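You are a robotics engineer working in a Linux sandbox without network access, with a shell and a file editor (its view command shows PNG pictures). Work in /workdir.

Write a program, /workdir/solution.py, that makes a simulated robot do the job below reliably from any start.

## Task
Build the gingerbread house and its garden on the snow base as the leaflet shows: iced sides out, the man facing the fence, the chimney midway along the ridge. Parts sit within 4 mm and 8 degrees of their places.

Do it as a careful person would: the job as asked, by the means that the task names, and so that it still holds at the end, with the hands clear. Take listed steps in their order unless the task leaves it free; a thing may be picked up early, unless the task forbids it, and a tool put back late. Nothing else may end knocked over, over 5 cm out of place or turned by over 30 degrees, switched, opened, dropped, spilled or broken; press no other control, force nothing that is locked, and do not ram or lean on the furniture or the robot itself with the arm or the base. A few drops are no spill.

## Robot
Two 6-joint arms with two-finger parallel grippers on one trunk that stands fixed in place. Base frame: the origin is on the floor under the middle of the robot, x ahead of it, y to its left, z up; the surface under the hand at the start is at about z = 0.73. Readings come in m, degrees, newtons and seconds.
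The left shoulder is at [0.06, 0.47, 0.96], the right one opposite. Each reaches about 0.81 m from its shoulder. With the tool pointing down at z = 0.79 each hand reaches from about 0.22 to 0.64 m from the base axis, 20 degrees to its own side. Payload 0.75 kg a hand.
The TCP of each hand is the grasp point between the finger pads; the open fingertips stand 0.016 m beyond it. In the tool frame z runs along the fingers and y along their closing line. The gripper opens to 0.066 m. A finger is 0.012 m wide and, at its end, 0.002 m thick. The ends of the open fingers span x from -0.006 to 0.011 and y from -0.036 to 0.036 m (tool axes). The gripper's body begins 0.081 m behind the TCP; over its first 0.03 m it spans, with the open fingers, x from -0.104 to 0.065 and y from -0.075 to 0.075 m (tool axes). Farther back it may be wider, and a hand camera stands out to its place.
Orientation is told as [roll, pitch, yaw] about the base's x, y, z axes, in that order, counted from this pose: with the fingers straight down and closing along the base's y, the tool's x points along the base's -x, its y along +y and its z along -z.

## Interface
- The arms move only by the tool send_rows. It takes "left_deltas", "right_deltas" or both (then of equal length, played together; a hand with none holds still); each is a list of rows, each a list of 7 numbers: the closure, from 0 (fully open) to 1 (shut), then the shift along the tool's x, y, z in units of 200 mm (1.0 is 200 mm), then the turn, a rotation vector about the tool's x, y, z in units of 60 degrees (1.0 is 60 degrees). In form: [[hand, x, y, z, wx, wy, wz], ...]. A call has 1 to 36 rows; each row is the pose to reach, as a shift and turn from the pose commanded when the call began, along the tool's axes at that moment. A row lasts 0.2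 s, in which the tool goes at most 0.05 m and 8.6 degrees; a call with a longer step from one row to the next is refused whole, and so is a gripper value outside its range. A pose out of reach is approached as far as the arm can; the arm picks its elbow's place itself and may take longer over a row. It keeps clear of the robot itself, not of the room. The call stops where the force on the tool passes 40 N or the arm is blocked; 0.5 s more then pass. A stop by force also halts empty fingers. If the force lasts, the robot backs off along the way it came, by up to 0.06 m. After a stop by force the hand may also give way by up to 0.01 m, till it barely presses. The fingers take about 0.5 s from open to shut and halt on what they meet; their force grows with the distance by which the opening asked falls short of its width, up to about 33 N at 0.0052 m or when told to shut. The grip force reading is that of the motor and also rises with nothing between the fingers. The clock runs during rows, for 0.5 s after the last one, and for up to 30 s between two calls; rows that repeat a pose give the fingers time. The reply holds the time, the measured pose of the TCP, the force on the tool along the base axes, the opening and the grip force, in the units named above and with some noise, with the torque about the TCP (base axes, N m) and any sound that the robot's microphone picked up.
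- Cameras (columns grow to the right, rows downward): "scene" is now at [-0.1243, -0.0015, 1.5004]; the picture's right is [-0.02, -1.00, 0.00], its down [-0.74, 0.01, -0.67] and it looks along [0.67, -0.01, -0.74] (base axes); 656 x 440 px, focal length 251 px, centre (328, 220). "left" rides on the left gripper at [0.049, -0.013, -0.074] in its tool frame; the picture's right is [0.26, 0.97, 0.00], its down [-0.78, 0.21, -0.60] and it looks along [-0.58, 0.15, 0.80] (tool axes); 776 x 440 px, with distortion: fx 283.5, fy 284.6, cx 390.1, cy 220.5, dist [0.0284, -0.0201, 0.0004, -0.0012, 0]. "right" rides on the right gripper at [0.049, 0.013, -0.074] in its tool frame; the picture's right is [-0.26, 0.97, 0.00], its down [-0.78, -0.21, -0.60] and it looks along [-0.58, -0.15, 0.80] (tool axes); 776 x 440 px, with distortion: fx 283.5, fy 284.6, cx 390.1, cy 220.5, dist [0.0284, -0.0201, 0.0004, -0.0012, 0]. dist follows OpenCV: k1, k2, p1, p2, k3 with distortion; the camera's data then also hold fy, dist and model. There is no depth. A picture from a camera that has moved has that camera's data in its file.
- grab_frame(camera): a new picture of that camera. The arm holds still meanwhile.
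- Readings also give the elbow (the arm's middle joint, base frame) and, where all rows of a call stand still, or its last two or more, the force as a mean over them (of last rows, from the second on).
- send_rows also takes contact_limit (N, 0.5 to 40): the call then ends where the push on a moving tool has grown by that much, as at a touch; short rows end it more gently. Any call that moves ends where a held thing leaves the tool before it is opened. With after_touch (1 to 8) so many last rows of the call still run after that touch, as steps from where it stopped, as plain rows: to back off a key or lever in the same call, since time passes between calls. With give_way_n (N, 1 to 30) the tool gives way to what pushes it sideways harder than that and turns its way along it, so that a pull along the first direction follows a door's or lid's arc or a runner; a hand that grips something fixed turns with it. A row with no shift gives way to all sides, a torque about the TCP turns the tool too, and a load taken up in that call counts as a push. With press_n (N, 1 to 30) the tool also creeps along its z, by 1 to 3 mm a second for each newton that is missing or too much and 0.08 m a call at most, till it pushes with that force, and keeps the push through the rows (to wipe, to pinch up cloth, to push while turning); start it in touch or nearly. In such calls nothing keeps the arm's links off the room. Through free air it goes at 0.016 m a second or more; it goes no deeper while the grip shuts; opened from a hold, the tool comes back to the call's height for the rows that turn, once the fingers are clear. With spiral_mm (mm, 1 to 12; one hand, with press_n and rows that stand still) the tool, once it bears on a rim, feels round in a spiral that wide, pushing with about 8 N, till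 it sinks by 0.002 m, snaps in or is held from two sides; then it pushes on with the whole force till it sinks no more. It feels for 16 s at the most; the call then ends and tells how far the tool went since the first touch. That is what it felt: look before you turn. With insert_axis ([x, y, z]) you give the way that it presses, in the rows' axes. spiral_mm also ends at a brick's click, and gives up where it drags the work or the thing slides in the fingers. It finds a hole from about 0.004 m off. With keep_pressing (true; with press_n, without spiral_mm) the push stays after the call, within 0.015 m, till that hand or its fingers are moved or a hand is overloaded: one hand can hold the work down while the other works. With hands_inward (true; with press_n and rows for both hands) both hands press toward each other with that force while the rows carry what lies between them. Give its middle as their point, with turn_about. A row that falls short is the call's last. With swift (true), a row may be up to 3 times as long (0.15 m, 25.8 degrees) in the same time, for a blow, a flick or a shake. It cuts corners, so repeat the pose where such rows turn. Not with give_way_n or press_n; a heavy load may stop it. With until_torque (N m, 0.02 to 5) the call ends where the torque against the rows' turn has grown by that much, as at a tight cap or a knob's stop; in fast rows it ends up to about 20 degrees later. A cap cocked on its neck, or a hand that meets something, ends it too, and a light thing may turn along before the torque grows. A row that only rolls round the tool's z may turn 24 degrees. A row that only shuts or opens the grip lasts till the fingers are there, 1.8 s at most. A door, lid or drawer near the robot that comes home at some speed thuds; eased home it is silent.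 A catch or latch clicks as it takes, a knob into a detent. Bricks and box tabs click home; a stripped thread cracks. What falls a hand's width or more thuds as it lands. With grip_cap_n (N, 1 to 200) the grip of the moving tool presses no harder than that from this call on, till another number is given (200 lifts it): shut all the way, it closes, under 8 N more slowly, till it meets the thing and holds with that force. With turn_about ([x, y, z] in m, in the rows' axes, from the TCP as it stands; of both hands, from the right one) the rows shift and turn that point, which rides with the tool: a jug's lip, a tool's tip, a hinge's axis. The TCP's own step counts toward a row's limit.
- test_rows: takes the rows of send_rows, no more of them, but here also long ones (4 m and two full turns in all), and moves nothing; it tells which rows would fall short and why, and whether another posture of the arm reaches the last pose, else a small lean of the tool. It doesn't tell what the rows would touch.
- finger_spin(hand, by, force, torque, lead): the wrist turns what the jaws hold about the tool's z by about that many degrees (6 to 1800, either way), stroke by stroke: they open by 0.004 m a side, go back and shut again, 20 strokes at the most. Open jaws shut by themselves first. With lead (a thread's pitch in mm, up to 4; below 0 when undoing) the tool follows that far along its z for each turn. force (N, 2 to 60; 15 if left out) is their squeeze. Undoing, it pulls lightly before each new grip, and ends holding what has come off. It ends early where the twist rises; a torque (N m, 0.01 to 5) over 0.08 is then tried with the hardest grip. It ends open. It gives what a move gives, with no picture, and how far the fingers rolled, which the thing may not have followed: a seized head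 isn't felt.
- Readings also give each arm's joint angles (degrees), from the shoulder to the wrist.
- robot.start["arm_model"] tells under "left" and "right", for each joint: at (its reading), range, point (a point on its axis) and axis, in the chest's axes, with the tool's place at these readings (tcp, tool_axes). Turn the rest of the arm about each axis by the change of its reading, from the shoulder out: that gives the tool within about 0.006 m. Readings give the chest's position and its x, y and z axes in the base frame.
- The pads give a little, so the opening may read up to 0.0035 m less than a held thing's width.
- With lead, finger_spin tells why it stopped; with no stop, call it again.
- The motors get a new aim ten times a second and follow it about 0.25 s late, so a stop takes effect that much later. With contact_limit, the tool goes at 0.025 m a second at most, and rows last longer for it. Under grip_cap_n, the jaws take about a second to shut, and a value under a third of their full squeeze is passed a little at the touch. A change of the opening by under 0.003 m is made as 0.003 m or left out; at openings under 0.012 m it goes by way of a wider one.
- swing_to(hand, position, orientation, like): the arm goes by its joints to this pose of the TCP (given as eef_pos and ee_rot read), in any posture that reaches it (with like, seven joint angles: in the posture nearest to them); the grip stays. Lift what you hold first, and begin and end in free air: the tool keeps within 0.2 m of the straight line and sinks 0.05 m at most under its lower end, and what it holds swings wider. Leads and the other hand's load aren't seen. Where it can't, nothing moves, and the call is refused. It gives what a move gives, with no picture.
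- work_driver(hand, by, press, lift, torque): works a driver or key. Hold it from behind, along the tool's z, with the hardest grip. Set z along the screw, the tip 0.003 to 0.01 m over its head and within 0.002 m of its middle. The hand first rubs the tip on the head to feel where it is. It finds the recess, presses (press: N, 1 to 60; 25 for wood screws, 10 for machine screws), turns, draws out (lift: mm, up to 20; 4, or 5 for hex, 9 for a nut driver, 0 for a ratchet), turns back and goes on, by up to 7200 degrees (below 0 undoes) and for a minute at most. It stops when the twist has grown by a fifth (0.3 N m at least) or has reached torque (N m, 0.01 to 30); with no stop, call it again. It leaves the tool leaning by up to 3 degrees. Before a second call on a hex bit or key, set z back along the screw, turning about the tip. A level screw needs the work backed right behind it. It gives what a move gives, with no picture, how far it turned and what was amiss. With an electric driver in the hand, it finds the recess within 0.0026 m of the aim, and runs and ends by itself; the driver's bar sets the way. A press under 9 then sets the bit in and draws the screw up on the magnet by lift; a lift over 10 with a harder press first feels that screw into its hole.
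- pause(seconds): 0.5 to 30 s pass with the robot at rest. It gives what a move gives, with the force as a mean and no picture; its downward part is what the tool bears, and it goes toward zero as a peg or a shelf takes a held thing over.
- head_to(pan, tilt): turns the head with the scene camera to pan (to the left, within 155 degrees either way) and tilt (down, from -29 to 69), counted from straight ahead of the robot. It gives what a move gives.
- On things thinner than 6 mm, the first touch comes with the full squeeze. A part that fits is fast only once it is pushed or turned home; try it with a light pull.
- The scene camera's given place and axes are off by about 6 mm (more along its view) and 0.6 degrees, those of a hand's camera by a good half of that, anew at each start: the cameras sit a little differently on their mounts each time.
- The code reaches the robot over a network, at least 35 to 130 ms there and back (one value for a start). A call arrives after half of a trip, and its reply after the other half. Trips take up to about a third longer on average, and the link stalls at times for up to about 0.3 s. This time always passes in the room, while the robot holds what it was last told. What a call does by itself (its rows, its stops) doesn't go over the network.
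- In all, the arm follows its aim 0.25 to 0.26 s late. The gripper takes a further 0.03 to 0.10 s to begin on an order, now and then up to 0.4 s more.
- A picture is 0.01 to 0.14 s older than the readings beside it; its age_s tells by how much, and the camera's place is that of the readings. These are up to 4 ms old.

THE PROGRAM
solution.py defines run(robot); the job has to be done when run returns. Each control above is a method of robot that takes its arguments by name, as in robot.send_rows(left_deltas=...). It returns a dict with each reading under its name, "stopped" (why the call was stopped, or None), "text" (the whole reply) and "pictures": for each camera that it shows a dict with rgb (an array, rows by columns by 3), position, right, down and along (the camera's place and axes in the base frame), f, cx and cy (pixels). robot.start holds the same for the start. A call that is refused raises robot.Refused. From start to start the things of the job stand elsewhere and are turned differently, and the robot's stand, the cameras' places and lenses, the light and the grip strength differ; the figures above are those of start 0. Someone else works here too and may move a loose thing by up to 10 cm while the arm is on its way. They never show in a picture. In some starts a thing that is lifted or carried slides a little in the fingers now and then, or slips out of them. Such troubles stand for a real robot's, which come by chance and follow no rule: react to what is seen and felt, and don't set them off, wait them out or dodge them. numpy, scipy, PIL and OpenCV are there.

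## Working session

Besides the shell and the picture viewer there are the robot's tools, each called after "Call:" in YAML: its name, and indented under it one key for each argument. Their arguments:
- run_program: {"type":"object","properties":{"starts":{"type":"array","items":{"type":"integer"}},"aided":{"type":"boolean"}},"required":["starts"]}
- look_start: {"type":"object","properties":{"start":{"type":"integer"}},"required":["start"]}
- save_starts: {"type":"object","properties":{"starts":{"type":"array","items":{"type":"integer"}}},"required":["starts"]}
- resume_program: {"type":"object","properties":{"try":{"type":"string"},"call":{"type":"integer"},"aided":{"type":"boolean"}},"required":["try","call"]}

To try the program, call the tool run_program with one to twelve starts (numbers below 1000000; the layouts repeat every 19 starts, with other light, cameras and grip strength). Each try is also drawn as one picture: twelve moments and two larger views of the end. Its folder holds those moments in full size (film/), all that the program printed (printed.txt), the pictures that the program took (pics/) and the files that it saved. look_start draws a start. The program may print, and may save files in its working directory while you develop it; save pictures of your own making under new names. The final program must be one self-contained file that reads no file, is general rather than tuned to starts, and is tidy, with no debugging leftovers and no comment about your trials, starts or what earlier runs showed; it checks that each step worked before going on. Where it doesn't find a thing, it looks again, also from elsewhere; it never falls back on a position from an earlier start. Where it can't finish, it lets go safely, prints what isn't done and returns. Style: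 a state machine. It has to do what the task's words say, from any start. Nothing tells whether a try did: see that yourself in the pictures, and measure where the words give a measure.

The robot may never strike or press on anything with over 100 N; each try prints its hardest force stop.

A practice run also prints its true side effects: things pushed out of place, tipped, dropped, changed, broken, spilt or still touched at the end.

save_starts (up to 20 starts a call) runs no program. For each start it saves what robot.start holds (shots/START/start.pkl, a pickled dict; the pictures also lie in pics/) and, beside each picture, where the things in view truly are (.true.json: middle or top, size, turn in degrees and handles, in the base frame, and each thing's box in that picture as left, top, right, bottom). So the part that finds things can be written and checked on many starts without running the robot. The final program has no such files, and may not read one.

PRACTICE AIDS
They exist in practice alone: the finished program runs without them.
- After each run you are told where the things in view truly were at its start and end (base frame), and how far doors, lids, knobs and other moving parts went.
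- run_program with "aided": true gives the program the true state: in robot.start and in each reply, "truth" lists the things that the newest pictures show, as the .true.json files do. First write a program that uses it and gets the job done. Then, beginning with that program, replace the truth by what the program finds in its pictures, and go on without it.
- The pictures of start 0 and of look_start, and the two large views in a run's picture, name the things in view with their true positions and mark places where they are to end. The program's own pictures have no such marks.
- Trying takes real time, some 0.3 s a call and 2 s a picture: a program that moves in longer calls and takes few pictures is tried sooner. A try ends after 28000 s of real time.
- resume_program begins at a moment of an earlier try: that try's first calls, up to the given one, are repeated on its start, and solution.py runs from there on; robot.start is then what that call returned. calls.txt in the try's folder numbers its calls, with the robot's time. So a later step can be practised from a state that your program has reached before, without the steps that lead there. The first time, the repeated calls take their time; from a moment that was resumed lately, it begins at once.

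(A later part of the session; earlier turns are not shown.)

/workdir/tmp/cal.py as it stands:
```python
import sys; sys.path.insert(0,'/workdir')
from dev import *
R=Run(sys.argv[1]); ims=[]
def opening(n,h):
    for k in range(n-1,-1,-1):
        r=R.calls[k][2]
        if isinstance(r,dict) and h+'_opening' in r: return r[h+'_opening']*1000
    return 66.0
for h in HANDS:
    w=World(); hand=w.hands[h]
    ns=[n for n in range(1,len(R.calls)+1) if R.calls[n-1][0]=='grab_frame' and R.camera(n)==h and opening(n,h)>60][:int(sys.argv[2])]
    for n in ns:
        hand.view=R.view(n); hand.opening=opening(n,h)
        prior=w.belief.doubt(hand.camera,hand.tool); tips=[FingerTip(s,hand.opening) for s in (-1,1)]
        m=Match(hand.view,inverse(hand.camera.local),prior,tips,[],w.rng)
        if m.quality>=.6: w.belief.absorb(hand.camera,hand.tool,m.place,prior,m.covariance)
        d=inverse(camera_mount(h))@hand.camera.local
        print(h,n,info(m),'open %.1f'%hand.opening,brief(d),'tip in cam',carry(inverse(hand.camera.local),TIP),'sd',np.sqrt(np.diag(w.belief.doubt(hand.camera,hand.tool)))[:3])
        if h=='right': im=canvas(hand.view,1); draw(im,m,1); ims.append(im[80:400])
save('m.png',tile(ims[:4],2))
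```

```bash
cd /workdir && sed -n 330,640p src/h_builder.py
```

```text
        return self.inspect

    # ---- states: taking a part

    def approach(self):
        """Looks at the part from some way off and from just over it."""
        world, hand, part = self.world, self.hand, self.part
        giver, before = world.holder(), part.local
        for backs, least in (((45, 25, 8), -3), ((8,), 0)):
            tools = [self.grip_tool(self.grasp.depth(part) + back) for back in backs]
            reachable = (tool for tool in tools if joint_margin(hand.solve(tool)) > -2)
            self.travel(hand, next(reachable, tools[0]), self.grasp.opening)
            things = [part] if giver else [part.parent, part]
            evidence = self.study([hand, giver] if giver else [hand], *things)
            if evidence[-1] <= least and not giver:
                if evidence[0] < -5 and self.may(("survey for", part), 1):
                    return self.survey
                part.located, part.searches = False, 0
                return self.choose
            if differ(before @ shift(*part.middle), part.local @ shift(*part.middle), 9, 15):
                return self.onward()
        if not giver and self.wanted.holds(part, world.base, -1):
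            return self.inspect
        if differ(tools[0], self.grip_tool(self.grasp.depth(part) + 8), 14, 20):
            return self.approach if self.again("approach", 2) else self.onward()
        fits = giver or squeezing_in(hand, part, self.grasp, self.obstacles(part)) < np.inf
        return self.grip if fits else self.choose

    def grip(self):
        """Closes on the part, gets it clear and sees how it sits between the fingers."""
        hand, part, grasp, rig = self.hand, self.part, self.grasp, self.rig
        giver, tool, way_out = self.world.holder(), self.grip_tool(), self.way_out()
        rig.feel(hand, tool @ shift(z=-6), pace=5.0)
        if grasp.sink:
            rig.settle(hand, tool @ shift(z=-6), TIP, (2, 1, 3))
            for more in (0, 2.5, 5):
                if not more or hand.push[2] < 3.5:
                    rig.feel(hand, shift(z=-grasp.sink - more) @ tool, pace=3.0, free=False)
        else:
            rig.feel(hand, tool)
            rig.settle(hand, tool, TIP, (1.5, 1.2, 1.5), 2)
        hand.held, hand.grasp = giver and part, grasp
        if not self.squeeze(hand):
            self.let_go(hand)
            return self.onward()
        planned = grasp.tool @ shift(*TIP)
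        slip = to_twist(inverse(planned) @ inverse(part.world()) @ hand.tool.world() @ shift(*TIP))
        held = planned @ from_twist(slip * ((1, 0, 1, 1, 1, 1) if part.name == "lollipop" else (1, 0, 1, 0, 1, 0)))
        doubt = spread((1.2, 0.3, 1.2), (2, 2, 1) if grasp.final else 5)
        part.settle(hand.tool, shift(*TIP) @ inverse(held), doubt, held)
        hand.held = part
        if giver:
            self.let_go(giver)
        elif grasp.sink:
            self.withdraw(hand, lifting(self.world, hand) * 32)
        else:
            self.withdraw(hand, way_out * (40 if part.name == "lollipop" else max(32, self.spot.depth + 8)))
        self.study([hand, giver] if giver else [hand], part)
        return self.steer

    def steer(self):
        """Decides whether the part can go to its place as it is held."""
        hand = self.hand = self.world.holder()
        self.hold, self.jams = self.part.local, 0
        if self.part.doubted and self.may(("present", self.part, self.wanted.tries, self.passes), 2):
            return self.present
        if not self.again("steer", 10):
            return self.set_down
        hold = Grasp(inverse(self.hold), hand.grasp.width, 0.0)
        for spot in self.targets() if hand.grasp.final else ():
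            self.variant = placing(self.world, hand, spot, hold, self.obstacles(self.part))[1]
            if self.variant is not None:
                self.spot = spot
                return self.bring
        return self.hand_over if self.passes < 6 else self.set_down

    def present(self):
        """Shows a stray part's iced side to the other hand's camera, to be sure which way round it is held."""
        hand, viewer = self.hand, self.world.other(self.hand)
        found = plan_showing(self.world, hand)
        if found:
            self.park(viewer)
            self.travel(hand, found[0])
            self.travel(viewer, found[1], FULL_OPENING)
            self.study([hand, viewer])
            self.part.doubted = self.world.rethink_hold(hand) <= 0 or gap(self.hold, self.part.local)[1] > 90
            self.park(viewer)
        return self.steer

    def hand_over(self):
        """Holds the part out to the other hand, for a better grasp."""
        giver, taker = self.hand, self.world.other(self.hand)
        self.passes += 1
        plans = (plan_handover(self.world, giver, spot, self.obstacles(self.part)) for spot in self.targets())
        found = next(filter(None, plans), None)
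        if found is None:
            return self.set_down
        self.park(taker)
        self.travel(giver, found[1] @ inverse(self.part.local))
        self.hand, self.grasp = taker, found[0]
        return self.approach

    # ---- states: putting a part in its place

    def bring(self):
        """Makes sure that the base is still there, and carries the part to over its place."""
        if self.has_moved(self.world.base):
            return self.survey
        self.travel(self.hand, self.seat_tool(self.spot.hover))
        return self.post

    def post(self):
        """Sends the idle hand to where it can watch the part go in, and checks how the part is held."""
        world, hand, part, spot = self.world, self.hand, self.part, self.spot
        tools = [self.seat_tool(back) for back in (spot.depth + 6, 0, spot.hover + 40)]
        tools.append(tools[1] @ shift(z=-hand.grasp.depth(part) - 20))
        self.watch(tools, self.seat(spot.depth + 6))
        base_seen, *mates_seen, part_seen = self.study_seat()
        if base_seen <= 0:
            return self.survey
        for mate, seen in zip(spot.mates, mates_seen):
            if seen < -20:
                self.reopen(mate, False)
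        if not spot.ready():
            return self.set_down
        if part_seen <= 0 or part.doubted:
            part_seen = world.rethink_hold(hand)
            part.doubted = gap(self.hold, part.local)[1] > 90
        return self.align if part_seen > 0 and not self.hold_changed() else self.steer

    def align(self):
        """Lines the part up by eye, just short of where it engages."""
        hand, spot, rig = self.hand, self.spot, self.rig
        if spot.hover > spot.depth + 25 and not self.jams:
            rig.glide(hand, self.seat_tool(spot.hover - 5), pace=5.0)
        rig.glide(hand, self.seat_tool(spot.depth + 6), pace=5.0)
        if self.study_seat()[-1] <= 0 or self.hold_changed():
            self.withdraw(hand, self.way_out() * 12)
            return self.steer
        for back in (3, 2.5, 2):
            rig.glide(hand, self.seat_tool(spot.depth + back), pace=3.0)
            if self.short_of_seat()[1] < 2:
                break
        lead, mouth = carry(self.part.local, spot.lead), carry(self.seat(spot.depth), spot.lead)
        if spot.kind != "lollipop":
            rig.nudge(hand, lead, mouth, [self.seat()[:3, :3] @ spot.way])
            return self.balance if spot.kind == "chimney" else self.insert
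        rig.dip(hand, lead, mouth, 3.5)
        left, aside = self.short_of_seat()
        if left < spot.depth - 1.5 and aside < 4:
            return self.balance
        return self.align if self.again("dip", 8) else self.steer

    def insert(self):
        """Eases the part home in short pushes with a slight shake, and sees whether it is home."""
        hand, spot, rig = self.hand, self.spot, self.rig
        stalls, left = 0, self.short_of_seat()[0]
        while left > 0.7 and stalls < 2:
            entering = left > spot.depth - 4 or stalls
            path = paced(hand.name, rig.line(hand, self.seat_tool(max(left - 8, -1.5))), 1.0 if entering else 2.5)
            path += path[-1:] * 6 * stalls
            rig.play({hand: path}, False, shake(len(path), (0.3 + 0.15 * (self.jams + stalls)) * bool(entering)))
            before, left = left, self.short_of_seat()[0]
            stalls = stalls + 1 if left > before - 3 else 0
        self.world.belief.loosen(self.world.base, lying(0.7, 0.3))
        if self.study_seat()[-1] < -3:
            self.withdraw(hand, self.way_out() * (spot.depth + 6))
            return self.steer
        self.jams += 1
        left = self.short_of_seat()[0]
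        engaged = left < spot.depth - 4
        if left < 2.5 or engaged and self.jams > 4:
            return self.release
        if self.jams > 4:
            self.withdraw(hand, self.way_out() * 15)
            return self.steer
        return self.insert if engaged and self.jams % 2 else self.align

    def balance(self):
        """Lowers a part that nothing guides (chimney, lollipop) to just over its seat, and keeps it centred."""
        hand, rig = self.hand, self.rig
        for _ in range(5):
            left = self.short_of_seat()[0]
            if left < 1:
                break
            rig.sink(hand, self.seat()[:3, 3], min(left, 3.0))
            rig.nudge(hand, self.part.local[:3, 3], self.seat()[:3, 3], [Z], 0.8)
        if self.study_seat()[-1] < -3 or self.short_of_seat()[0] > self.spot.depth - 4:
            self.withdraw(hand, Z * (self.spot.depth + 6))
            return self.steer
        rig.nudge(hand, self.part.local[:3, 3], self.seat()[:3, 3], [Z])
        return self.release

    def release(self):
        """Opens the fingers as far as there is room; if they are caught between two parts, it tries higher up."""
        hand, part, width = self.hand, self.part, self.hand.grasp.width
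        obstacles = Obstacles(scenery(self.world, [part]))
        opening = next((width + more for more in (14, 11)
                        if obstacles.clearance(gripper(hand.tool.world(), width + more)) > 2), width + 7)
        hand.held = None
        self.rig.grip(hand, opening)
        if hand.opening < min(opening - 3, width + 4) and self.again("open", 2):
            self.squeeze(hand)
            self.withdraw(hand, self.way_out() * 6)
            return self.release
        doubt = spread((0.8, 0.8, 0.4), 6) if part.name == "lollipop" else spread(1.2, 2.5)
        part.settle(self.world.base, shift(*self.spot.drift()) @ self.variant, doubt, shift(*self.spot.lead))
        self.draw_off(hand)
        return self.inspect

    def inspect(self):
        """Checks that the part sits as the leaflet shows."""
        part, spot = self.part, self.spot
        part.located, part.searches = self.study_seat()[-1] > 0, 0
        distance, angle = spot.error(part, self.world.base)
        spot.done = spot is self.wanted and part.located and spot.holds(part, self.world.base)
        if not spot.done and part.located and spot.kind == "roof" and distance < 12 and self.again("press", 2):
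            return self.press
        if spot.kind == "lollipop" and part.located and spot.slant < angle < 15:
            spot.let_go[:2, 3] = 0.8 * spot.let_go[:2, 3] - 0.3 * unit(part.local[:2, 2])
        return self.choose

    def press(self):
        """Presses a roof panel that stands proud down onto its pegs."""
        hand, rig = self.world.hands[self.spot.hand], self.rig
        point = carry(self.part.world(), (0, 58, 3))
        tool = above(hand, point, 0.0) @ shift(*-TIP)
        self.travel(hand, shift(z=30) @ tool, 0.0)
        self.study_seat()
        point, before = carry(self.part.world(), (0, 58, 3)), point
        rig.glide(hand, shift(*point - before + 4 * Z) @ tool, pace=6.0)
        goal = carry(self.world.base.world() @ self.spot.local, (0, 58, 3)) - 3 * Z
        path = paced(hand.name, rig.line(hand, shift(*goal - before) @ tool), 2.0)
        rig.play({hand: path + path[-1:] * 6}, False, shake(len(path) + 6, 0.4))
        self.withdraw(hand, 40 * Z)
        self.part.settle(self.world.base, self.spot.local, spread(1.5, 3), shift(*self.spot.lead))
        return self.inspect

    def review(self):
        """Looks the work over from three sides, and takes up again what has been disturbed."""
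        world, cameras = self.world, []
        done = [spot for spot in self.spots if spot.done]
        evidence = np.zeros(len(done))
        for _ in range(3 * bool(done)):
            points = np.array([spot.part.centre() + 12 * Z for spot in done])
            hand = self.peer(points, 1 / (1 + evidence.clip(0) / 10), cameras)
            cameras.append(hand.camera.world())
            evidence += [world.observe([hand], spot.part, world.slacks(spot.part)) for spot in done]
        for spot, seen in zip(done, evidence):
            if seen < -8 or not spot.holds(spot.part, world.base, 1):
                self.reopen(spot, seen > 0)
        return self.finish if all(spot.done for spot in done) else self.choose

    # ---- states: mishaps and the end

    def note_drop(self):
        """Gives up a part that has left the fingers as missing, near where it fell."""
        self.world.lose(self.part)
        for hand in self.world.hands.values():
            hand.held = None
        self.withdraw(self.hand, 25 * Z)
        return self.choose

    def set_down(self):
        """Lowers the held part onto a free patch and lets go of it."""
        hand = self.world.holder()
        found = plan_set_down(self.world, hand)
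        if found is None:
            raise NoWay("no free patch to set the part down on")
        self.travel(hand, shift(z=30) @ found[0])
        self.rig.glide(hand, found[0], pace=4.0, free=False)
        self.world.lose(self.part)
        self.let_go(hand)
        return self.begin_search

    def back_off(self):
        """Draws both hands back from whatever stopped them."""
        if not self.may("mishap", 30):
            return self.finish if self.may("finish", 3) else None
        for hand in self.world.hands.values():
            with suppress(Blocked):
                self.withdraw(hand, 35 * (self.way_out() if hand.held else unit(Z - 2 * hand.tool.world()[:3, 2])))
        return self.onward()

    def finish(self):
        """Lets go of what is still held, and takes the hands clear."""
        if self.world.holder():
            self.set_down()
        self.park(*self.world.hands.values())


def run(robot):
    builder = Builder(robot)
    builder.run(builder.survey)
```

```bash
cd /workdir && sed -i "s/^def info(m): .*/def info(m): return 'q%.2f e%.1f'%(m.quality,m.evidence)/" dev.py && python3 tmp/cal.py 057_start304 8; grep -n "class Pin" -A75 src/g_planning.py
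```

```text
left 6 q0.95 e29.9 open 65.9 [ 0.48  3.99  4.85 -0.1   0.2  -0.36] tip in cam [  0.22 -20.36  95.06] sd [0.16 0.17 0.25]
left 8 q0.99 e41.2 open 65.9 [ 0.39  3.92  4.87 -0.13  0.25 -0.37] tip in cam [  0.23 -20.35  95.03] sd [0.13 0.14 0.19]
left 10 q1.00 e42.0 open 65.9 [ 0.35  3.86  4.89 -0.16  0.28 -0.38] tip in cam [  0.23 -20.33  95.  ] sd [0.12 0.13 0.16]
right 13 q0.92 e26.5 open 65.9 [-2.45 -0.53 -8.32 -0.03  0.03 -0.05] tip in cam [  1.49 -15.72 108.26] sd [0.17 0.16 0.28]
right 15 q1.00 e37.9 open 65.9 [-2.61 -0.58 -8.32 -0.05  0.11 -0.05] tip in cam [  1.5  -15.73 108.26] sd [0.14 0.13 0.21]
right 17 q0.95 e35.3 open 65.9 [-2.74 -0.56 -8.34 -0.06  0.18 -0.05] tip in cam [  1.51 -15.76 108.27] sd [0.13 0.13 0.18]
right 183 q0.97 e36.2 open 65.9 [-2.79 -0.55 -8.5  -0.06  0.21 -0.04] tip in cam [  1.5  -15.77 108.44] sd [0.12 0.12 0.17]
right 186 q0.97 e36.5 open 65.9 [-2.83 -0.53 -8.61 -0.06  0.24 -0.03] tip in cam [  1.49 -15.79 108.55] sd [0.12 0.12 0.16]
right 197 q0.97 e36.3 open 65.9 [-2.87 -0.51 -8.69 -0.06  0.26 -0.03] tip in cam [  1.49 -15.81 108.63] sd [0.12 0.12 0.15]
right 201 q0.97 e36.4 open 65.9 [-2.91 -0.5  -8.74 -0.06  0.28 -0.03] tip in cam [  1.49 -15.83 108.68] sd [0.11 0.11 0.14]
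598:class Pin:
599-    """How one hand's shut fingers stand in a slot of the base."""
600-
601-    def __init__(self, hand, slot, flip, tilt, sway):
602-        self.hand, self.slot, self.point = hand, slot, slot[:3, 3]
603-        self.seat = self.level = self.point[2]
604-        self.cost = (tilt / 25) ** 2 + (sway / 10) ** 2
605-        self.local = slot @ turn(X, sway) @ turn(Y, tilt) @ turn(Z, flip) @ pose(FINGERS_DOWN) @ shift(*-TIP)
606-
607-    def tool(self, base):
608-        return leaned(self.hand, base @ self.local, carry(base, self.point), 40.0, 42.0)[0]
609-
610-    def height(self, base):
611-        """How far the finger tips are over the base's top."""
612-        return carry(inverse(base.world()) @ self.hand.tool.world(), TIP)[2]
613-
614-    def engaged(self, base):
615-        return self.height(base) <= 1
616-
617-    def follow(self, base, path):
618-        """Joint poses that take the base along a path; pushing outward digs the tips in, so they then aim higher."""
619-        tip = carry(base.world(), self.point)
620-        outward = (carry(path[-1], self.point) - tip) @ unit((tip - SHOULDER[self.hand.name]) * (1, 1, 0))
621-        lift = self.level - self.point[2] + np.clip(outward / 5, -1.5, 2.5)
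622-        return [self.hand.solve(shift(z=lift) @ self.tool(place)) for place in path]
623-
624-    def bear_lightly(self, base):
625-        """Aims lower where the tips ride up, and higher where they bear so hard that the mat might come along."""
626-        rise = max(self.height(base) - self.seat - 1, 0)
627-        self.level += np.clip((self.hand.push[2] - 3) / 4 - rise / 2, -1.5, 2)
628-
629-    def rate(self, path, built):
630-        """Adds the cost of following the base, on which the built parts stand."""
631-        self.tools = [self.tool(base) for base in path]
632-        joints = [self.hand.solve(tool) for tool in self.tools]
633-        self.cost += max(strain(q) for q in joints)
634-        if self.cost < np.inf:
635-            in_base = [inverse(base) @ tool for base, tool in zip(path, self.tools)]
636-            leans = np.array([tool[:3, 2] @ self.slot[:3, :2] for tool in in_base])
637-            self.cost += ((leans / (0.5, 0.25)) ** 2).sum(1).max()
638-            self.cost += np.inf if abs(leans[0, 1]) > 0.3 or np.abs(np.diff(joints, axis=0)).max() > 2 else 0
639-        if self.cost < np.inf:
640-            self.cost += crowding(min(built.clearance(gripper(tool, 0.0), 14) for tool in in_base) - 5)
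641-            self.cost += crowding(min(TRUNK.clearance(gripper(tool, 0.0)) for tool in self.tools) - 8)
642-        return self
643-
644-
645-def plan_slide(world, goal, spots):
646-    """A path of the base toward a goal, as far as two pins can take it, and those pins."""
647-    start, options = world.base.world(), []
648-    placed = [(spot.part.local, [spot.part.hull]) for spot in spots if spot.done]
649-    built = Obstacles(placed + [(shift(z=-100), [world.base.hull])])
650-    free = [slot for slot in SLOTS if built.clearance([(slot, FINGERS[1][:1])]) > 0]
651-    wanted = wrap(heading(goal) - heading(start))
652-
653-    def best_pins(hand, slot, path):
654-        stances = product((0, 180), range(-30, 31, 15), (0, 12))
655-        pins = [Pin(hand, slot, *stance).rate(path, built) for stance in stances]
656-        return sorted((pin for pin in pins if pin.cost < np.inf), key=lambda pin: pin.cost)[:8]
657-
658-    def crowded(_, pins):
659-        (a, b), cost = pins, 0
660-        entering = [(a.tools[0], shift(z=height) @ b.tools[0], 23) for height in (16, 45)]
661-        for one, two, berth in (*entering, *zip(a.tools, b.tools, [16] * len(a.tools))):
662-            if cost < np.inf:
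663-                room = Obstacles(a.hand.body(one, 0.0)).clearance(b.hand.body(two, 0.0), 50)
664-                cost = max(cost, crowding((room - berth) / 2.5))
665-        return cost
666-
667-    for share in (1, 0.75, 0.5, 0.33, 0.2, -0.4):
668-        if abs(wanted * share) > 115 or share < 0 and abs(wanted) < 130:
669-            continue
670-        path = slide_path(world, start, goal, wanted * share)
671-        few = [path[k] for k in np.linspace(0, len(path) - 1, 4).astype(int)]
672-        left, right = ([pin for slot in free for pin in best_pins(hand, slot, few)] for hand in world.hands.values())
673-        for a, b in product(left, right):
```

View /workdir/tmp/m.png

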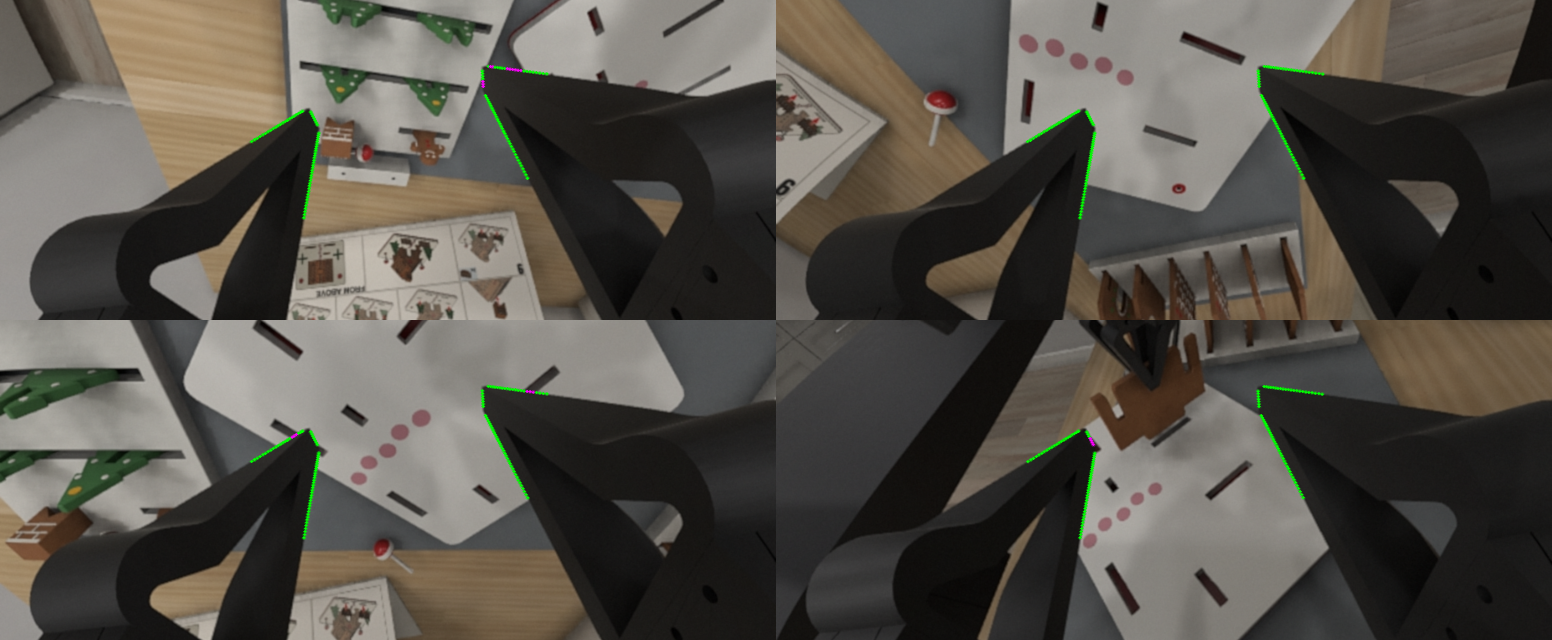

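```bash
cd /workdir && cat src/f_motion.py; cat tmp/pin.py; cat exp/x_slide2.py
```

```text
# ---------------------------------------------------------------- driving the arms

TOUCH = 16.0  # N; the joints' friction alone reads less than this


class Dropped(Exception):
    """What a hand held has left it."""


class Blocked(Exception):
    """A move was stopped."""


class NoWay(Blocked):
    """No way was found for a move, so it wasn't begun."""


def read_joints(reply, hand):
    """Joint angles, sharpened by the finer reading of the tool's pose."""
    q = np.radians(np.delete(reply[hand + "_joint angles"], 2)) * JOINT_SIGNS[hand]
    turned = Rotation.from_euler("xyz", reply[hand + "_ee_rot"], degrees=True).as_matrix()
    tool, model = pose(turned @ FINGERS_DOWN, np.array(reply[hand + "_eef_pos"]) * 1000), forward(hand, q)
    weights = np.repeat([1 / 0.1, 1 / np.radians(0.05)], 3)
    slopes = adjoint(inverse(model)) @ joint_twists(hand, q) * weights[:, None]
    system = np.r_[slopes, np.eye(6) / np.radians(0.04)]
    return q + np.linalg.lstsq(system, np.r_[to_twist(inverse(model) @ tool) * weights, np.zeros(6)])[0]


def lag(hand, q, way):
    """How far each joint's aim must lie from where it is to stop, given its way (-1, 0 or 1)."""
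    tool, points, _ = chain(hand, q)
    levers = np.diff([points[1], points[2], points[3], tool[:3, 3]], axis=0) @ spin(Z * q[0])[:, 0]
    load = levers @ (1, 0.7, 0.15) / 1000
    ahead = np.array([0.12, 0.15 - 1.2 * load, -0.15, 0.15, 0.12, 0.1])
    back = np.array([-0.12, -0.35 - 4.0 * load, -0.75, -0.15, -0.24, -0.1])
    return np.radians((ahead + back) / 2 + way * (ahead - back) / 2)


def rows_between(hand, a, b, pace):
    """How many rows (a fraction) the way between two joint poses takes at a pace in mm a row."""
    distance, angle = gap(forward(hand, a), forward(hand, b))
    return max(distance / pace, angle / 7.0, np.degrees(np.abs(b - a).max()) / 9.0)


def paced(hand, path, pace):
    """Resamples a path of joint poses into rows that start and end gently."""
    marks = np.cumsum([0] + [rows_between(hand, a, b, pace) + 1e-9 for a, b in zip(path, path[1:])])
    ramp = [0.35, 0.7] if marks[-1] > 2.5 else []
    steps = np.array(ramp + [1] * max(1, int(np.ceil(marks[-1] - 2 * sum(ramp)))) + ramp[::-1])
    at = np.cumsum(steps) / steps.sum() * marks[-1]
    return list(np.array([np.interp(at, marks, column) for column in np.array(path).T]).T)


class Rig:
    """Plays joint paths on the robot, making up for the joints' sag and friction."""

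    def __init__(self, robot, world):
        self.robot, self.world = robot, world
        self.closure = dict.fromkeys(HANDS, 0.0)
        self.way = {name: np.zeros(6) for name in HANDS}
        self.note(robot.start)
        self.aim = {name: self.resting_aim(hand) for name, hand in world.hands.items()}
        for name, hand in world.hands.items():
            hand.view = View(robot.start["pictures"][name])

    def note(self, reply):
        for name, hand in self.world.hands.items():
            hand.place_at(read_joints(reply, name))
            hand.opening, hand.squeeze = reply[name + "_opening"] * 1000, reply[name + "_gripper_force"]
            hand.push = np.array(reply[name + "_contact_force"])

    def resting_aim(self, hand):
        return hand.joints.read + lag(hand.name, hand.joints.read, self.way[hand.name])

    def aims_for(self, hand, path):
        aims, last, way = [], hand.joints.read.copy(), self.way[hand.name]
        for q in path:
            changed = ((q - last) * way > 0) | (np.abs(q - last) > np.radians(0.12))
            way[changed], last[changed] = np.sign(q - last)[changed], q[changed]
            aims.append(q + lag(hand.name, q, way))
        return aims

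    def play(self, paths, free=True, shakes=None, **options):
        """Moves hands through rows of joint poses; in free air it learns from where they stop."""
        if any(q is None for path in paths.values() for q in path):
            raise NoWay("out of reach")
        count = max(len(path) for path in paths.values())
        before = {hand: hand.joints.read for hand in paths}
        aims = {hand: np.array(self.aims_for(hand, path + path[-1:] * (count - len(path))))
                + (0 if shakes is None else shakes) for hand, path in paths.items()}
        self.send(aims, **options)
        for hand in paths:
            moved = np.abs(hand.joints.read - before[hand]) > np.radians(0.15)
            error = self.resting_aim(hand) - self.aim[hand.name]
            slack = np.abs(lag(hand.name, hand.joints.read, 1) - lag(hand.name, hand.joints.read, -1))
            stuck = np.where(error * self.way[hand.name] < 0, error, error - error.clip(-slack, slack))
            self.aim[hand.name] = self.aim[hand.name] + free * 0.7 * np.where(moved, error, stuck)

    def send(self, aims, **options):
        rows, last = {hand: [] for hand in aims}, {hand: self.aim[hand.name] for hand in aims}
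        for step in zip(*aims.values()):
            sizes = [gap(forward(hand.name, last[hand]), forward(hand.name, q)) for hand, q in zip(aims, step)]
            parts = int((np.array(sizes) / (48, 8.2)).max()) + 1
            for hand, q in zip(aims, step):
                rows[hand] += list(np.linspace(last[hand], q, parts + 1)[1:])
                last[hand] = q
        for first in range(0, len(rows[hand]), 36):
            self.call({hand: some[first:first + 36] for hand, some in rows.items()}, **options)

    def call(self, aims, **options):
        deltas = {}
        for hand, some in aims.items():
            origin = inverse(forward(hand.name, self.aim[hand.name]))
            units = np.repeat([200, np.radians(60)], 3)
            deltas[hand.name + "_deltas"] = [
                [self.closure[hand.name], *(to_twist(origin @ forward(hand.name, q)) / units).tolist()] for q in some]
            self.aim[hand.name] = some[-1]
        try:
            reply = self.robot.send_rows(**deltas, **options)
        except self.robot.Refused as refusal:
            reply = dict(self.robot.pause(seconds=0.5), stopped=str(refusal))
        self.note(reply)
        trouble = reply["stopped"]
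        for hand in aims:
            if reply["stopped"] or hand.name + " hand out of reach" in reply["text"]:
                short = gap(forward(hand.name, self.aim[hand.name]), forward(hand.name, self.resting_aim(hand)))
                trouble = trouble or (short[0] > 10 or short[1] > 4) and "the arm fell short"
                self.way[hand.name][:] = 0
                self.aim[hand.name] = self.resting_aim(hand)
        if self.world.holder() and not any(hand.held and hand.grips() for hand in self.world.hands.values()):
            raise Dropped()
        if trouble:
            raise Blocked(trouble)

    def set_opening(self, hand, opening):
        """The fingers go to this opening during the hand's next move."""
        self.closure[hand.name] = float(np.clip(1 - opening / FULL_OPENING, 0, 1))

    def grip(self, hand, opening, **options):
        self.set_opening(hand, opening)
        self.call({hand: [self.aim[hand.name]]}, **options)

    def line(self, hand, goal, start=None):
        """Joint poses along a straight line of the tool."""
        origin = hand.tool.world() if start is None else start
        count = int(max(np.array(gap(origin, goal)) / (10, 4))) + 1
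        path = [hand.solve(blend(origin, goal, k / count)) for k in range(count + 1)]
        path[0] = hand.joints.read if start is None else path[0]
        if any(q is None for q in path) or np.abs(np.diff(path, axis=0)).max() > 1.5:
            raise NoWay("out of reach")
        return path

    def glide(self, hand, goal, pace=12.0, free=True, **options):
        self.play({hand: paced(hand.name, self.line(hand, goal), pace)}, free, **options)

    def feel(self, hand, goal, pace=4.0, free=True):
        """Glides where the finger tips might meet something, and stops if they do."""
        self.glide(hand, goal, pace, free, contact_limit=TOUCH)
        if np.linalg.norm(hand.push) > TOUCH:
            raise Blocked("the finger tips met something")

    def settle(self, hand, tool, point, tolerance, tries=3):
        """Corrects the tool's pose until a point on it is within a tolerance along its axes."""
        for _ in range(tries):
            miss = carry(inverse(tool) @ hand.tool.world(), point) - point
            if (np.abs(miss) < tolerance).all():
                break
            self.feel(hand, tool)

    def step(self, hand, step, rows=1):
        """Turns some joints a little; the others' aims go to the middle of their friction, so that they stay put."""
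        before = self.resting_aim(hand)
        self.way[hand.name] = np.sign(step) * (np.abs(step) > np.radians(0.02))
        start = self.aim[hand.name] + self.resting_aim(hand) - before
        self.call({hand: list(np.linspace(start, start + step, rows + 1)[1:])})

    def nudge(self, hand, point, goal, ways, tolerance=0.6):
        """Brings a point on the tool onto a line or plane through a goal by the wrist, whose steps are the finest."""
        across = np.linalg.svd(np.array(ways))[2][len(ways):]
        for _ in range(6):
            at = carry(hand.tool.world(), point)
            miss, slopes = across @ (goal - at), across @ hand.joints.slopes(at) * (0, 0, 0, 1, 1, 0)
            if np.linalg.norm(miss) < tolerance:
                break
            step = slopes.T @ np.linalg.solve(slopes @ slopes.T + 60 ** 2 * np.eye(len(miss)), miss)
            self.step(hand, 0.7 * step.clip(-0.012, 0.012))

    def sink(self, hand, point, distance):
        """Lowers a point by the shoulder alone, so that it keeps to a true arc."""
        self.step(hand, np.eye(6)[1] * distance / np.linalg.norm(hand.joints.slopes(point)[:, 1]), 4)

    def dip(self, hand, point, goal, beyond):
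        """Sinks a point on the tool through a goal."""
        arc, pushes = hand.joints.slopes(goal)[:, 1], 0
        for _ in range(6):
            left = (goal - carry(hand.tool.world(), point)) @ unit(arc)
            pushes += left < 1
            if left < -0.7 * beyond or pushes > 2:
                break
            if left >= 1:
                self.nudge(hand, point, goal, [arc], 0.8)
            self.sink(hand, goal, min(left + beyond, 3.5))

    def look(self, hand):
        hand.view = View(self.robot.grab_frame(camera=hand.name)["pictures"][hand.name])
        read = backward(hand.name, hand.view.stated @ inverse(camera_mount(hand.name)))
        if read is not None and np.abs(read - hand.joints.read).max() < np.radians(2):
            hand.place_at(read)

    def look_around(self, *pan_and_tilt):
        if pan_and_tilt:
            self.note(self.robot.head_to(pan=pan_and_tilt[0], tilt=pan_and_tilt[1]))
        head = self.world.head
        head.view = View(self.robot.grab_frame(camera="scene")["pictures"]["scene"])
        head.camera.settle(None, head.view.stated, spread((6, 6, 10), 0.6))
        return head

import sys; sys.path.insert(0,'/workdir')
from dev import *
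np.set_printoptions(precision=1,suppress=True,linewidth=200)
R=Run(sys.argv[1]); C=R.calls
for n in range(int(sys.argv[2]),int(sys.argv[3])+1):
    name,kw,r=C[n-1]
    if name=='grab_frame': print(n,'grab',kw['camera']); continue
    s=[]
    for h in HANDS:
        if h+'_deltas' in kw:
            T=forward(h,read_joints(r,h)); 
            s.append('%s rows%d tip%s tilt%.0f F%s'%(h[0],len(kw[h+'_deltas']),carry(T,TIP),np.degrees(np.arccos(-T[2,2])),np.array(r[h+'_contact_force'])))
    print(n,*s,r.get('stopped') or '')


PARTIAL = True
def dev_setup(b):
    for s in b.spots:
        if s.name != 'left wall': s.tries = s.most_tries
    b.attempts['review'] = 2
    b.attempts[('slide', 'left')] = 4
_set_pin = Builder.set_pin
def _set_pin2(self, pin):
    t = pin.tool(self.world.base.world()); l = (inverse(self.world.base.world()) @ t)[:3, 2] @ pin.slot[:3, :2]
    print('   PIN', TAP.n, pin.hand.name, pin.point[:2], 'lean', np.round(l, 2), 'joints', np.degrees(pin.hand.solve(t)).round())
    try: _set_pin(self, pin)
    finally: print('   SEAT', TAP.n, round(pin.seat, 1))
Builder.set_pin = _set_pin2
```

```bash
cd /workdir && grep -n "PIN\|SEAT\|blocked" runs/057_start304/printed.txt | head -40; head -40 runs/057_start304/trace.txt; cat src/z_dev.py | head -120
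```

```text
SURVEY [None] call 0 t=0 real=0 cpu=0
      mat ok | #4s e34 q0.91 s54 z1.0 d4.6/0.4
      plate rack ok | #4s e19 q0.87 s21 z1.4 d4.0/0.1
      garden rack ok | #4s e30 q0.95 s32 z1.9 d2.9/0.3
      block ok | #4s e8 q0.86 s8 z1.5 d4.3/0.0
      base ok | #4s e15 q0.65 s52 z0.6 d0.4/0.0
TAKE_BEARINGS [None] call 4 t=9 real=13 cpu=4
      plate rack ok | #6l e24 q0.76 s82 z1.3 d16.6/3.1
      base ok | #8l e59 q0.96 s165 z1.4 d2.8/0.3
      base ok | #10l e63 q0.96 s185 z0.7 d0.9/0.3
      garden rack ok | #13r e32 q0.81 s128 z2.0 d15.8/2.7
      base ok | #15r e56 q0.94 s191 z2.5 d8.0/0.4
      base ok | #17r e57 q0.92 s196 z2.3 d2.7/0.3
    base [445.   14.8 753.8  -0.    0.2  51.3] [([0.443, 0.009, 0.746], 50.0)]
CHOOSE [None] call 18 t=41 real=48 cpu=6
SLIDE_BASE [left wall] call 18 t=41 real=48 cpu=6
      base ok | #20l e47 q0.91 s100 z0.9 d1.5/0.3
      base ok | #22l e37 q0.84 s71 z1.9 d0.8/0.1
   PIN 22 left [106. -40.] lean [-0.  -0.2] joints [-40.  64.  42.   1.  62. -89.]
      nudge #23 0 [0.1] [0.1]
   SEAT 24 -6.2
      base ok | #26r e48 q0.89 s163 z2.8 d5.1/0.3
      base ok | #28r e39 q0.76 s144 z1.1 d0.5/0.0
   PIN 28 right [-106.  -40.] lean [ 0.3 -0. ] joints [47. 41. 90.  1. 37. -5.]
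      nudge #30 0 [0.9] [0.9]
   SEAT 31 -2.8
      base ok | #37l e25 q0.76 s64 z2.2 d7.0/7.3 | #38r e27 q0.72 s127 z1.8 d10.0/7.0
      base ok | #40l e24 q0.74 s57 z2.1 d2.4/5.4 | #41r e28 q0.72 s133 z1.4 d3.8/5.7
      base ok | #43l e28 q0.70 s85 z0.7 d0.3/0.1 | #44r e44 q0.80 s152 z0.9 d0.3/0.1
    base [421.7 116.7 751.2  -0.1   0.3   3.5] [([0.421, 0.111, 0.746], 2.0)]
CHOOSE [left wall] call 47 t=85 real=144 cpu=14
SLIDE_BASE [left wall] call 47 t=85 real=144 cpu=14
      base ok | #49l e42 q0.86 s96 z0.8 d0.9/0.1
      base ok | #51l e37 q0.82 s71 z0.8 d0.4/0.1
   PIN 51 left [106. -40.] lean [ 0.1 -0.1] joints [-41.  63.  42.   1.  66. -42.]
      nudge #52 0 [0.8] [0.8]
   SEAT 53 -6.5
      base ok | #55r e53 q0.93 s122 z0.7 d1.1/0.1
      base ok | #57r e54 q0.94 s112 z0.6 d0.3/0.0
   PIN 57 right [-68. -95.] lean [0.3 0.2] joints [ 60.  48.  77. -11.  40.  66.]
# ================================================================ development recorder
import pickle, time, traceback, sys, builtins, io, zlib, base64
np.set_printoptions(precision=1, suppress=True, linewidth=200)
LOG = dict(calls=[], obs=[], states=[], snaps={})
TRUTH = {}
NOTES = []
_T0 = time.time()
_out = None


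def print(*a, **k):
    global _out
    if _out is None: _out = open('trace.txt', 'w')
    builtins.print(*a, file=_out, flush=True)
    if a and a[0] == 'blocked:' and not isinstance(a[1], Blocked): builtins.print(traceback.format_exc(), file=_out, flush=True); NOTES.append('EXC')
    if a and str(a[0]).startswith(('blocked', 'not done')): NOTES.append('%s %s' % (TAP.n, ' '.join(map(str, a)).replace('blocked: ', '')[:34])) if not globals().get('PARTIAL') or a[0][0] == 'b' or 'lol' in str(a) else 0


class Tap:
    def __init__(s, robot):
        s.robot, s.start, s.Refused, s.n, s.t = robot, robot.start, robot.Refused, 0, 0
        LOG['start'] = s.strip(robot.start)

    def strip(s, r):
        r = dict(r)
        if r.get('pictures'): r['pictures'] = {c: {k: v for k, v in p.items() if k != 'rgb'} for c, p in r['pictures'].items()}
        return r

    def __getattr__(s, name):
        if name.startswith('__'): raise AttributeError(name)
        def f(**kw):
            r = getattr(s.robot, name)(**kw); s.n += 1; s.t = r.get('t', s.t)
            LOG['calls'].append((name, kw, s.strip(r)))
            if name == 'grab_frame': LAST[kw['camera']] = s.n
            if r.get('truth'): TRUTH['now'] = r['truth']; TRUTH['n'] = s.n
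            if r.get('stopped'): print('   STOP', s.n, r['stopped'])
            for l in r.get('text', '').split('\n'):
                if 'heard' in l: print('   TEXT', s.n, l); NOTES.append('%d %s' % (s.n, l[7:22]))
            return r
        return f


LAST = {}
def _brief(M): return np.r_[M[:3, 3], np.degrees(to_twist(M)[3:])]
def _who(sight): return getattr(sight, 'name', 'scene')


def _true_error(spot, truth):
    """True offset of the part nearest to a spot, in the base's frame: x y z, yaw, tilt."""
    b = [t for t in truth if t['name'] == 'snow base']
    if not b: return None
    B = shift(*np.array(b[0]['centre']) * 1000 + (0, 0, 8)) @ turn(Z, b[0]['yaw'])
    key = {'wall': 'side wall', 'man': 'gingerbread man'}.get(spot.kind, spot.kind)
    pts = np.vstack([p.cloud(5.0) for p in SHAPES[spot.kind]]); want = carry(spot.local, (pts.min(0) + pts.max(0)) / 2)
    c = [(np.linalg.norm(d), d, t) for t in truth if key in t['name'] for d in [carry(inverse(B), np.array(t['centre']) * 1000) - want]]
    if not c: return None
    n, d, t = min(c, key=lambda e: e[0])
    if spot.kind == 'lollipop' and n > 190: return None
    return np.r_[d, wrap(2 * (t['yaw'] - b[0]['yaw'] - heading(spot.local))) / 2 * (spot.kind != 'lollipop'), t['tilt']]


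def _wrap_observe():
    old_match, old, old_hunt, old_id = World.match, World.observe, World.hunt, World.identify
    seen = {}
    def match(self, sight, thing, slack=0.0):
        m = old_match(self, sight, thing, slack); seen.setdefault(_who(sight), []).append(m); return m
    def observe(self, sights, thing, *a, **k):
        seen.clear()
        before = [inverse(s.camera.world()) @ thing.world() for s in sights]
        e = old(self, sights, thing, *a, **k); text = ''
        for s, b in zip(sights, before):
            now = inverse(s.camera.world()) @ thing.world(); ms = seen.get(_who(s))
            if not ms: continue
            m = min(ms[::-1], key=lambda m: gap(m.place, now)[0] + gap(m.place, now)[1] - m.evidence / 10)
            if m.expected_support < 1: continue
            d = _brief(inverse(b @ shift(*thing.middle)) @ m.place @ shift(*thing.middle))
            text += ' | #%d%s e%.0f q%.2f s%.0f z%.1f d%.1f/%.1f' % (LAST.get(_who(s), 0), _who(s)[0], m.evidence, m.quality, m.expected_support, m.surprise, np.linalg.norm(d[:3]), np.linalg.norm(d[3:]))
            px = m.outline.project(m.place)[0] if len(m.outline.points) else np.zeros((0, 2))
            LOG['obs'].append(dict(n=LAST.get(_who(s), 0), name=thing.name, px=px.astype(np.float16), fit=getattr(m, 'fitting', None), place=m.place, before=b, ok=e > 0 and m.evidence > 0))
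        if text: print('      %s %s%s' % (thing.name, 'ok' if e > 0 else 'NO', text))
        return e
    def identify(self, part, clues, near, berths):
        e = old_id(self, part, clues, near, berths); print('    berths', [round(self.fit(part, clues, b)) for b in berths]); print('    identify', part.name, 'near', near, 'e%.0f' % e, part.centre(), part.world()[:3, 2] * 10, _truth_of(part)); return e
    World.match, World.observe, World.identify = match, observe, identify


def _truth_of(part):
    key = {'wall': 'side wall', 'man': 'gingerbread man'}.get(part.name, part.name)
    c = [(np.linalg.norm(np.array(t['centre']) * 1000 - part.centre()), k, t) for k, t in enumerate(TRUTH.get('now', [])) if key in t['name']]
    return 'true %s %s %s' % (np.array(min(c)[2]['centre']) * 1000, min(c)[2]['yaw'], min(c)[2]['tilt']) if c else ''


def _statics(world):
    out = {}
    for k, t in enumerate(world.things + [world.table, world.backdrop]): out['p%d' % k] = t.pieces; out['h%d' % k] = t.hull
    return out


def _snapshot(b):
    ids = {id(v): k for k, v in _statics(b.world).items()}
    for s in (*b.world.hands.values(), b.world.head):
        if s.view is not None: ids[id(s.view)] = 'v' + _who(s)
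    class P(pickle.Pickler):
        def persistent_id(s, o): return 'c:' + o.__name__ if isinstance(o, type) and o.__module__ == World.__module__ and o.__name__ in globals() else 'none' if isinstance(o, Clues) else 'robot' if o is b.rig.robot else ids.get(id(o))
    f = io.BytesIO(); P(f).dump((b.__dict__, dict(LAST))); return zlib.compress(f.getvalue())


def restore(data, robot, view=lambda who, n: None):
    table = dict(_statics(World()), robot=robot, none=None)
    class U(pickle.Unpickler):
        def persistent_load(s, k): return globals()[k[2:]] if k[:2] == 'c:' else table.get(k)
    b = Builder.__new__(Builder); b.__dict__, last = U(io.BytesIO(zlib.decompress(data))).load()
    for s in (*b.world.hands.values(), b.world.head): s.view = view(_who(s), last.get(_who(s)))
    return b


def _wrap_state(name):
    old = getattr(Builder, name)
    def state(self, *a):
        print('%s [%s] call %d t=%.0f real=%.0f cpu=%.0f' % (name.upper(), self.spot and self.spot.name, TAP.n, TAP.t, time.time() - _T0, time.process_time()))
```

```bash
cd /workdir && cat dev.py; cat runs/056_start304/printed.txt | uniq -c; ls runs/056_start304; grep -n "SLOTS" -B1 -A6 src/g_planning.py | head -40; grep -n "def base_shape" -A25 src/b_shapes.py; grep -n "FINGERS\b" -B1 -A6 src/b_shapes.py; grep -n "class FingerTip" -A30 src/b_shapes.py
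```

```text
import glob,pickle,time,os
_d=os.path.dirname(os.path.abspath(__file__))
for _f in sorted(glob.glob(_d+'/src/[a-z]_*.py')): exec(compile(open(_f).read(),_f,'exec'))
np.set_printoptions(precision=2,suppress=True,linewidth=200)
def save(n,im): cv2.imwrite('/workdir/tmp/'+n,np.ascontiguousarray(im[:,:,::-1]))
def canvas(view,k=2): return cv2.resize(view.rgb.astype(np.uint8),None,fx=k,fy=k,interpolation=cv2.INTER_CUBIC)
def draw(im,m,k=2):
    px=m.outline.project(m.place)[0]; fit=getattr(m,'fitting',np.zeros(len(px),bool))
    if len(fit)!=len(px): fit=np.zeros(len(px),bool)
    for p,f in zip(px,fit): cv2.circle(im,tuple(int(v) for v in np.rint(((p+.5)*k-.5)*8)),8,(0,255,0) if f else (255,0,255),-1,cv2.LINE_AA,3)
def tile(ims,nc,flip=False):
    ims=[np.ascontiguousarray(i[::-1,::-1]) if flip else i for i in ims]
    while len(ims)%nc: ims.append(ims[0]*0)
    return np.vstack([np.hstack(ims[r:r+nc]) for r in range(0,len(ims),nc)])
def info(m): return 'q%.2f e%.1f'%(m.quality,m.evidence)
def brief(M): return np.r_[M[:3,3],np.degrees(to_twist(M)[3:])]
def rectify(v,CO,ext,res,z=0):
    U,V=np.meshgrid(np.arange(ext[0],ext[1],res),np.arange(ext[3],ext[2],-res)); pc=carry(CO,np.stack([U,V,U*0+z],-1))
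    uv=v.pixels(pc).astype(np.float32); uv[(pc[...,2]<10)|(np.abs(pc[...,:2]).max(-1)>1.7*pc[...,2])]=-10
    return cv2.remap(v.rgb.astype(np.uint8),uv[...,0],uv[...,1],cv2.INTER_CUBIC)
def grid(im,ext,res,step=10):
    im=np.ascontiguousarray(im); o=im.copy()
    for u in np.arange(np.ceil(ext[0]/step)*step,ext[1],step):
        x=int(round((u-ext[0])/res)); cv2.line(o,(x,0),(x,9999),(0,255,255),1)
        for a in (im,o): cv2.putText(a,'%d'%u,(x+2,12),0,0.4,(255,255,0),1)
    for w in np.arange(np.ceil(ext[2]/step)*step,ext[3],step):
        y=int(round((ext[3]-w)/res)); cv2.line(o,(0,y),(9999,y),(0,255,255),1)
        for a in (im,o): cv2.putText(a,'%d'%w,(2,y-2),0,0.4,(255,255,0),1)
    return cv2.addWeighted(im,0.7,o,0.3,0)
import json
class Run:
    def __init__(s,name):
        s.name=name; s.L=pickle.load(open(f'/workdir/runs/{name}/log.pkl','rb')); s.calls=s.L['calls']; s.obs=s.L['obs']
        fs=sorted([f for f in glob.glob(f'/workdir/runs/{name}/pics/*.png') if '/000_' not in f],key=lambda f:int(f.split('/')[-1].split('_')[0]))
        s.files=dict(zip([i+1 for i,c in enumerate(s.calls) if c[0]=='grab_frame'][::-1],fs[::-1]))
    def camera(s,n): return s.calls[n-1][1]['camera']
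    def picture(s,n): return dict(s.calls[n-1][2]['pictures'][s.camera(n)],rgb=cv2.imread(s.files[n])[:,:,::-1] if n in s.files else np.zeros((440,656 if s.camera(n)=="scene" else 776,3)))
    def view(s,n): return View(s.picture(n))
    def state(s,n): return [x for x in s.L['states'] if x[2]<n][-1][:2]
    def snaps(s): return list(s.L['snaps'])
    def builder(s,n,name=None):
        key=[k for k in s.L['snaps'] if k[0]<=n and name in (None,k[1])][-1]
        return restore(s.L['snaps'][key],None,lambda who,k: s.view(k) if k else None)
print=builtins.print
np.set_printoptions(precision=2,suppress=True,linewidth=200)
     16 blocked: the finger tips miss the slot
      1 blocked: stopped in row 5 (right hand): the force on the tool changed by as much as was asked; the commanded pose now lies on the row's line, as far along as the tool got
      2 blocked: the finger tips met something
      1 blocked: stopped in row 2 (right hand): the force on the tool changed by as much as was asked; the commanded pose now lies on the row's line, as far along as the tool got
     11 blocked: the finger tips met something
      1 not done: right forked tree half
      1 not done: right pointed tree half
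      1 not done: right lollipop
      1 not done: left lollipop
      1 not done: left fence
      1 not done: right fence
calls.txt
film
film.png
pics
printed.txt
solution.py
570-# those of the trees, the fences or the walls. The x of each of these poses runs along its slot.
571:SLOTS = [shift(side * x, y, -6) @ turn(Z, side * yaw) for side in (-1, 1)
572-         for x, y, yaw in ((106, -40, 0), (68, -95, 0), (45, 19, 90), (45, 51, 90))]
573-STAGES = {"left": (112.0, -90.0), "right": (0.0, -38.0)}
574-
575-
576-def sidestep(world, base):
577-    """How far along y the base has to go from a pose to be clear of both racks."""
--
649-    built = Obstacles(placed + [(shift(z=-100), [world.base.hull])])
650:    free = [slot for slot in SLOTS if built.clearance([(slot, FINGERS[1][:1])]) > 0]
651-    wanted = wrap(heading(goal) - heading(start))
652-
653-    def best_pins(hand, slot, path):
654-        stances = product((0, 180), range(-30, 31, 15), (0, 12))
655-        pins = [Pin(hand, slot, *stance).rate(path, built) for stance in stances]
656-        return sorted((pin for pin in pins if pin.cost < np.inf), key=lambda pin: pin.cost)[:8]
303:def base_shape():
304-    outline = mirrored(arc(123, -97, 15, -90, 0, 6), arc(123, 97, 15, 0, 90, 6))
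305-    holes, marks = [rectangle(-36, -52, 19.6, 8)], []
306-    for s in (-1, 1):
307-        holes += [rectangle(s * 45, 35, 8, 53.6), rectangle(s * 102, -40, 29.6, 8),
308-                  rectangle(s * 56, -95, 45.6, 8), disc(s * 108, 70, 2.7, 8)]
309-        marks += [(RED, disc(s * 108, 70, 8)), (WHITE, disc(s * 108, 70, 4))]
310-    marks += [(PINK, disc(2 * (-1) ** k, -22 - 19 * k, 7)) for k in range(5)]
311-    return [Slab(outline, -12, 0, WHITE, holes, marks, flank=SHADE, step=2.5),
312-            Slab(outline, -16, -12, RED, step=4)]
313-
314-
315-def rack_shape(length, width, slots):
316-    return [Slab(rectangle(0, 0, length, width), -14, 0, WHITE, slots, flank=SHADE, step=3)]
317-
318-
207-
208:FINGERS = {side: finger(side) for side in (-1, 1)}
209-PALM = [block((-22, 20), (-76, 76), (-105, -76)), block((-38, 30), (-30, 30), (-140, -80)),
210-        block((20, 68), (-36, 36), (-105, -68)), block((-120, -38), (-25, 25), (-142, -88)),
211-        block((-36, 36), (-36, 36), (-235, -140))]
212-ARM = [block((-32, 32), (-32, 32), (-200, 20)), block((-28, 28), (-54, 54), (-330, -190))]
213-PLATFORM = [block((-100, 180), (-600, 600), (700, 836))]
214-
192:class FingerTip(Hull):
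193-    """A finger's end with its three sharp edges, by which a hand's camera is calibrated."""
194-
195-    def __init__(self, side, opening):
196-        near = np.array([8.86, side * (opening / 2 + 0.2), 16])
197-        far = np.array([-1.51, side * (opening / 2 + 0.07), 16])
198-        outer, inner = np.array([0.187, side * 0.469, -1]), np.array([-0.334, side * 0.085, -1])
199-        super().__init__([near, far, near + 50 * outer, far + 50 * inner, near + (9, side * 4.3, -50)])
200-        runs = ((near, outer, range(3, 25)), (far, inner, range(2, 36)), (near, (far - near) / 10, range(2, 9)))
201-        self.points = np.array([start + k * way for start, way, steps in runs for k in steps])
202-        self.tangents = np.array([way for _, way, steps in runs for _ in steps])
203-
204-    def edges(self, eye):
205-        return self.points, self.tangents
206-
207-
208-FINGERS = {side: finger(side) for side in (-1, 1)}
209-PALM = [block((-22, 20), (-76, 76), (-105, -76)), block((-38, 30), (-30, 30), (-140, -80)),
210-        block((20, 68), (-36, 36), (-105, -68)), block((-120, -38), (-25, 25), (-142, -88)),
211-        block((-36, 36), (-36, 36), (-235, -140))]
212-ARM = [block((-32, 32), (-32, 32), (-200, 20)), block((-28, 28), (-54, 54), (-330, -190))]
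213-PLATFORM = [block((-100, 180), (-600, 600), (700, 836))]
214-
215-# A plate's x runs across it, its y up and its z out of the iced face.
216-
217-
218-def plate(outline, colour=BROWN, **details):
219-    return [Slab(outline, -3, 3, colour, **details)]
220-
221-
222-def tab(half):
```

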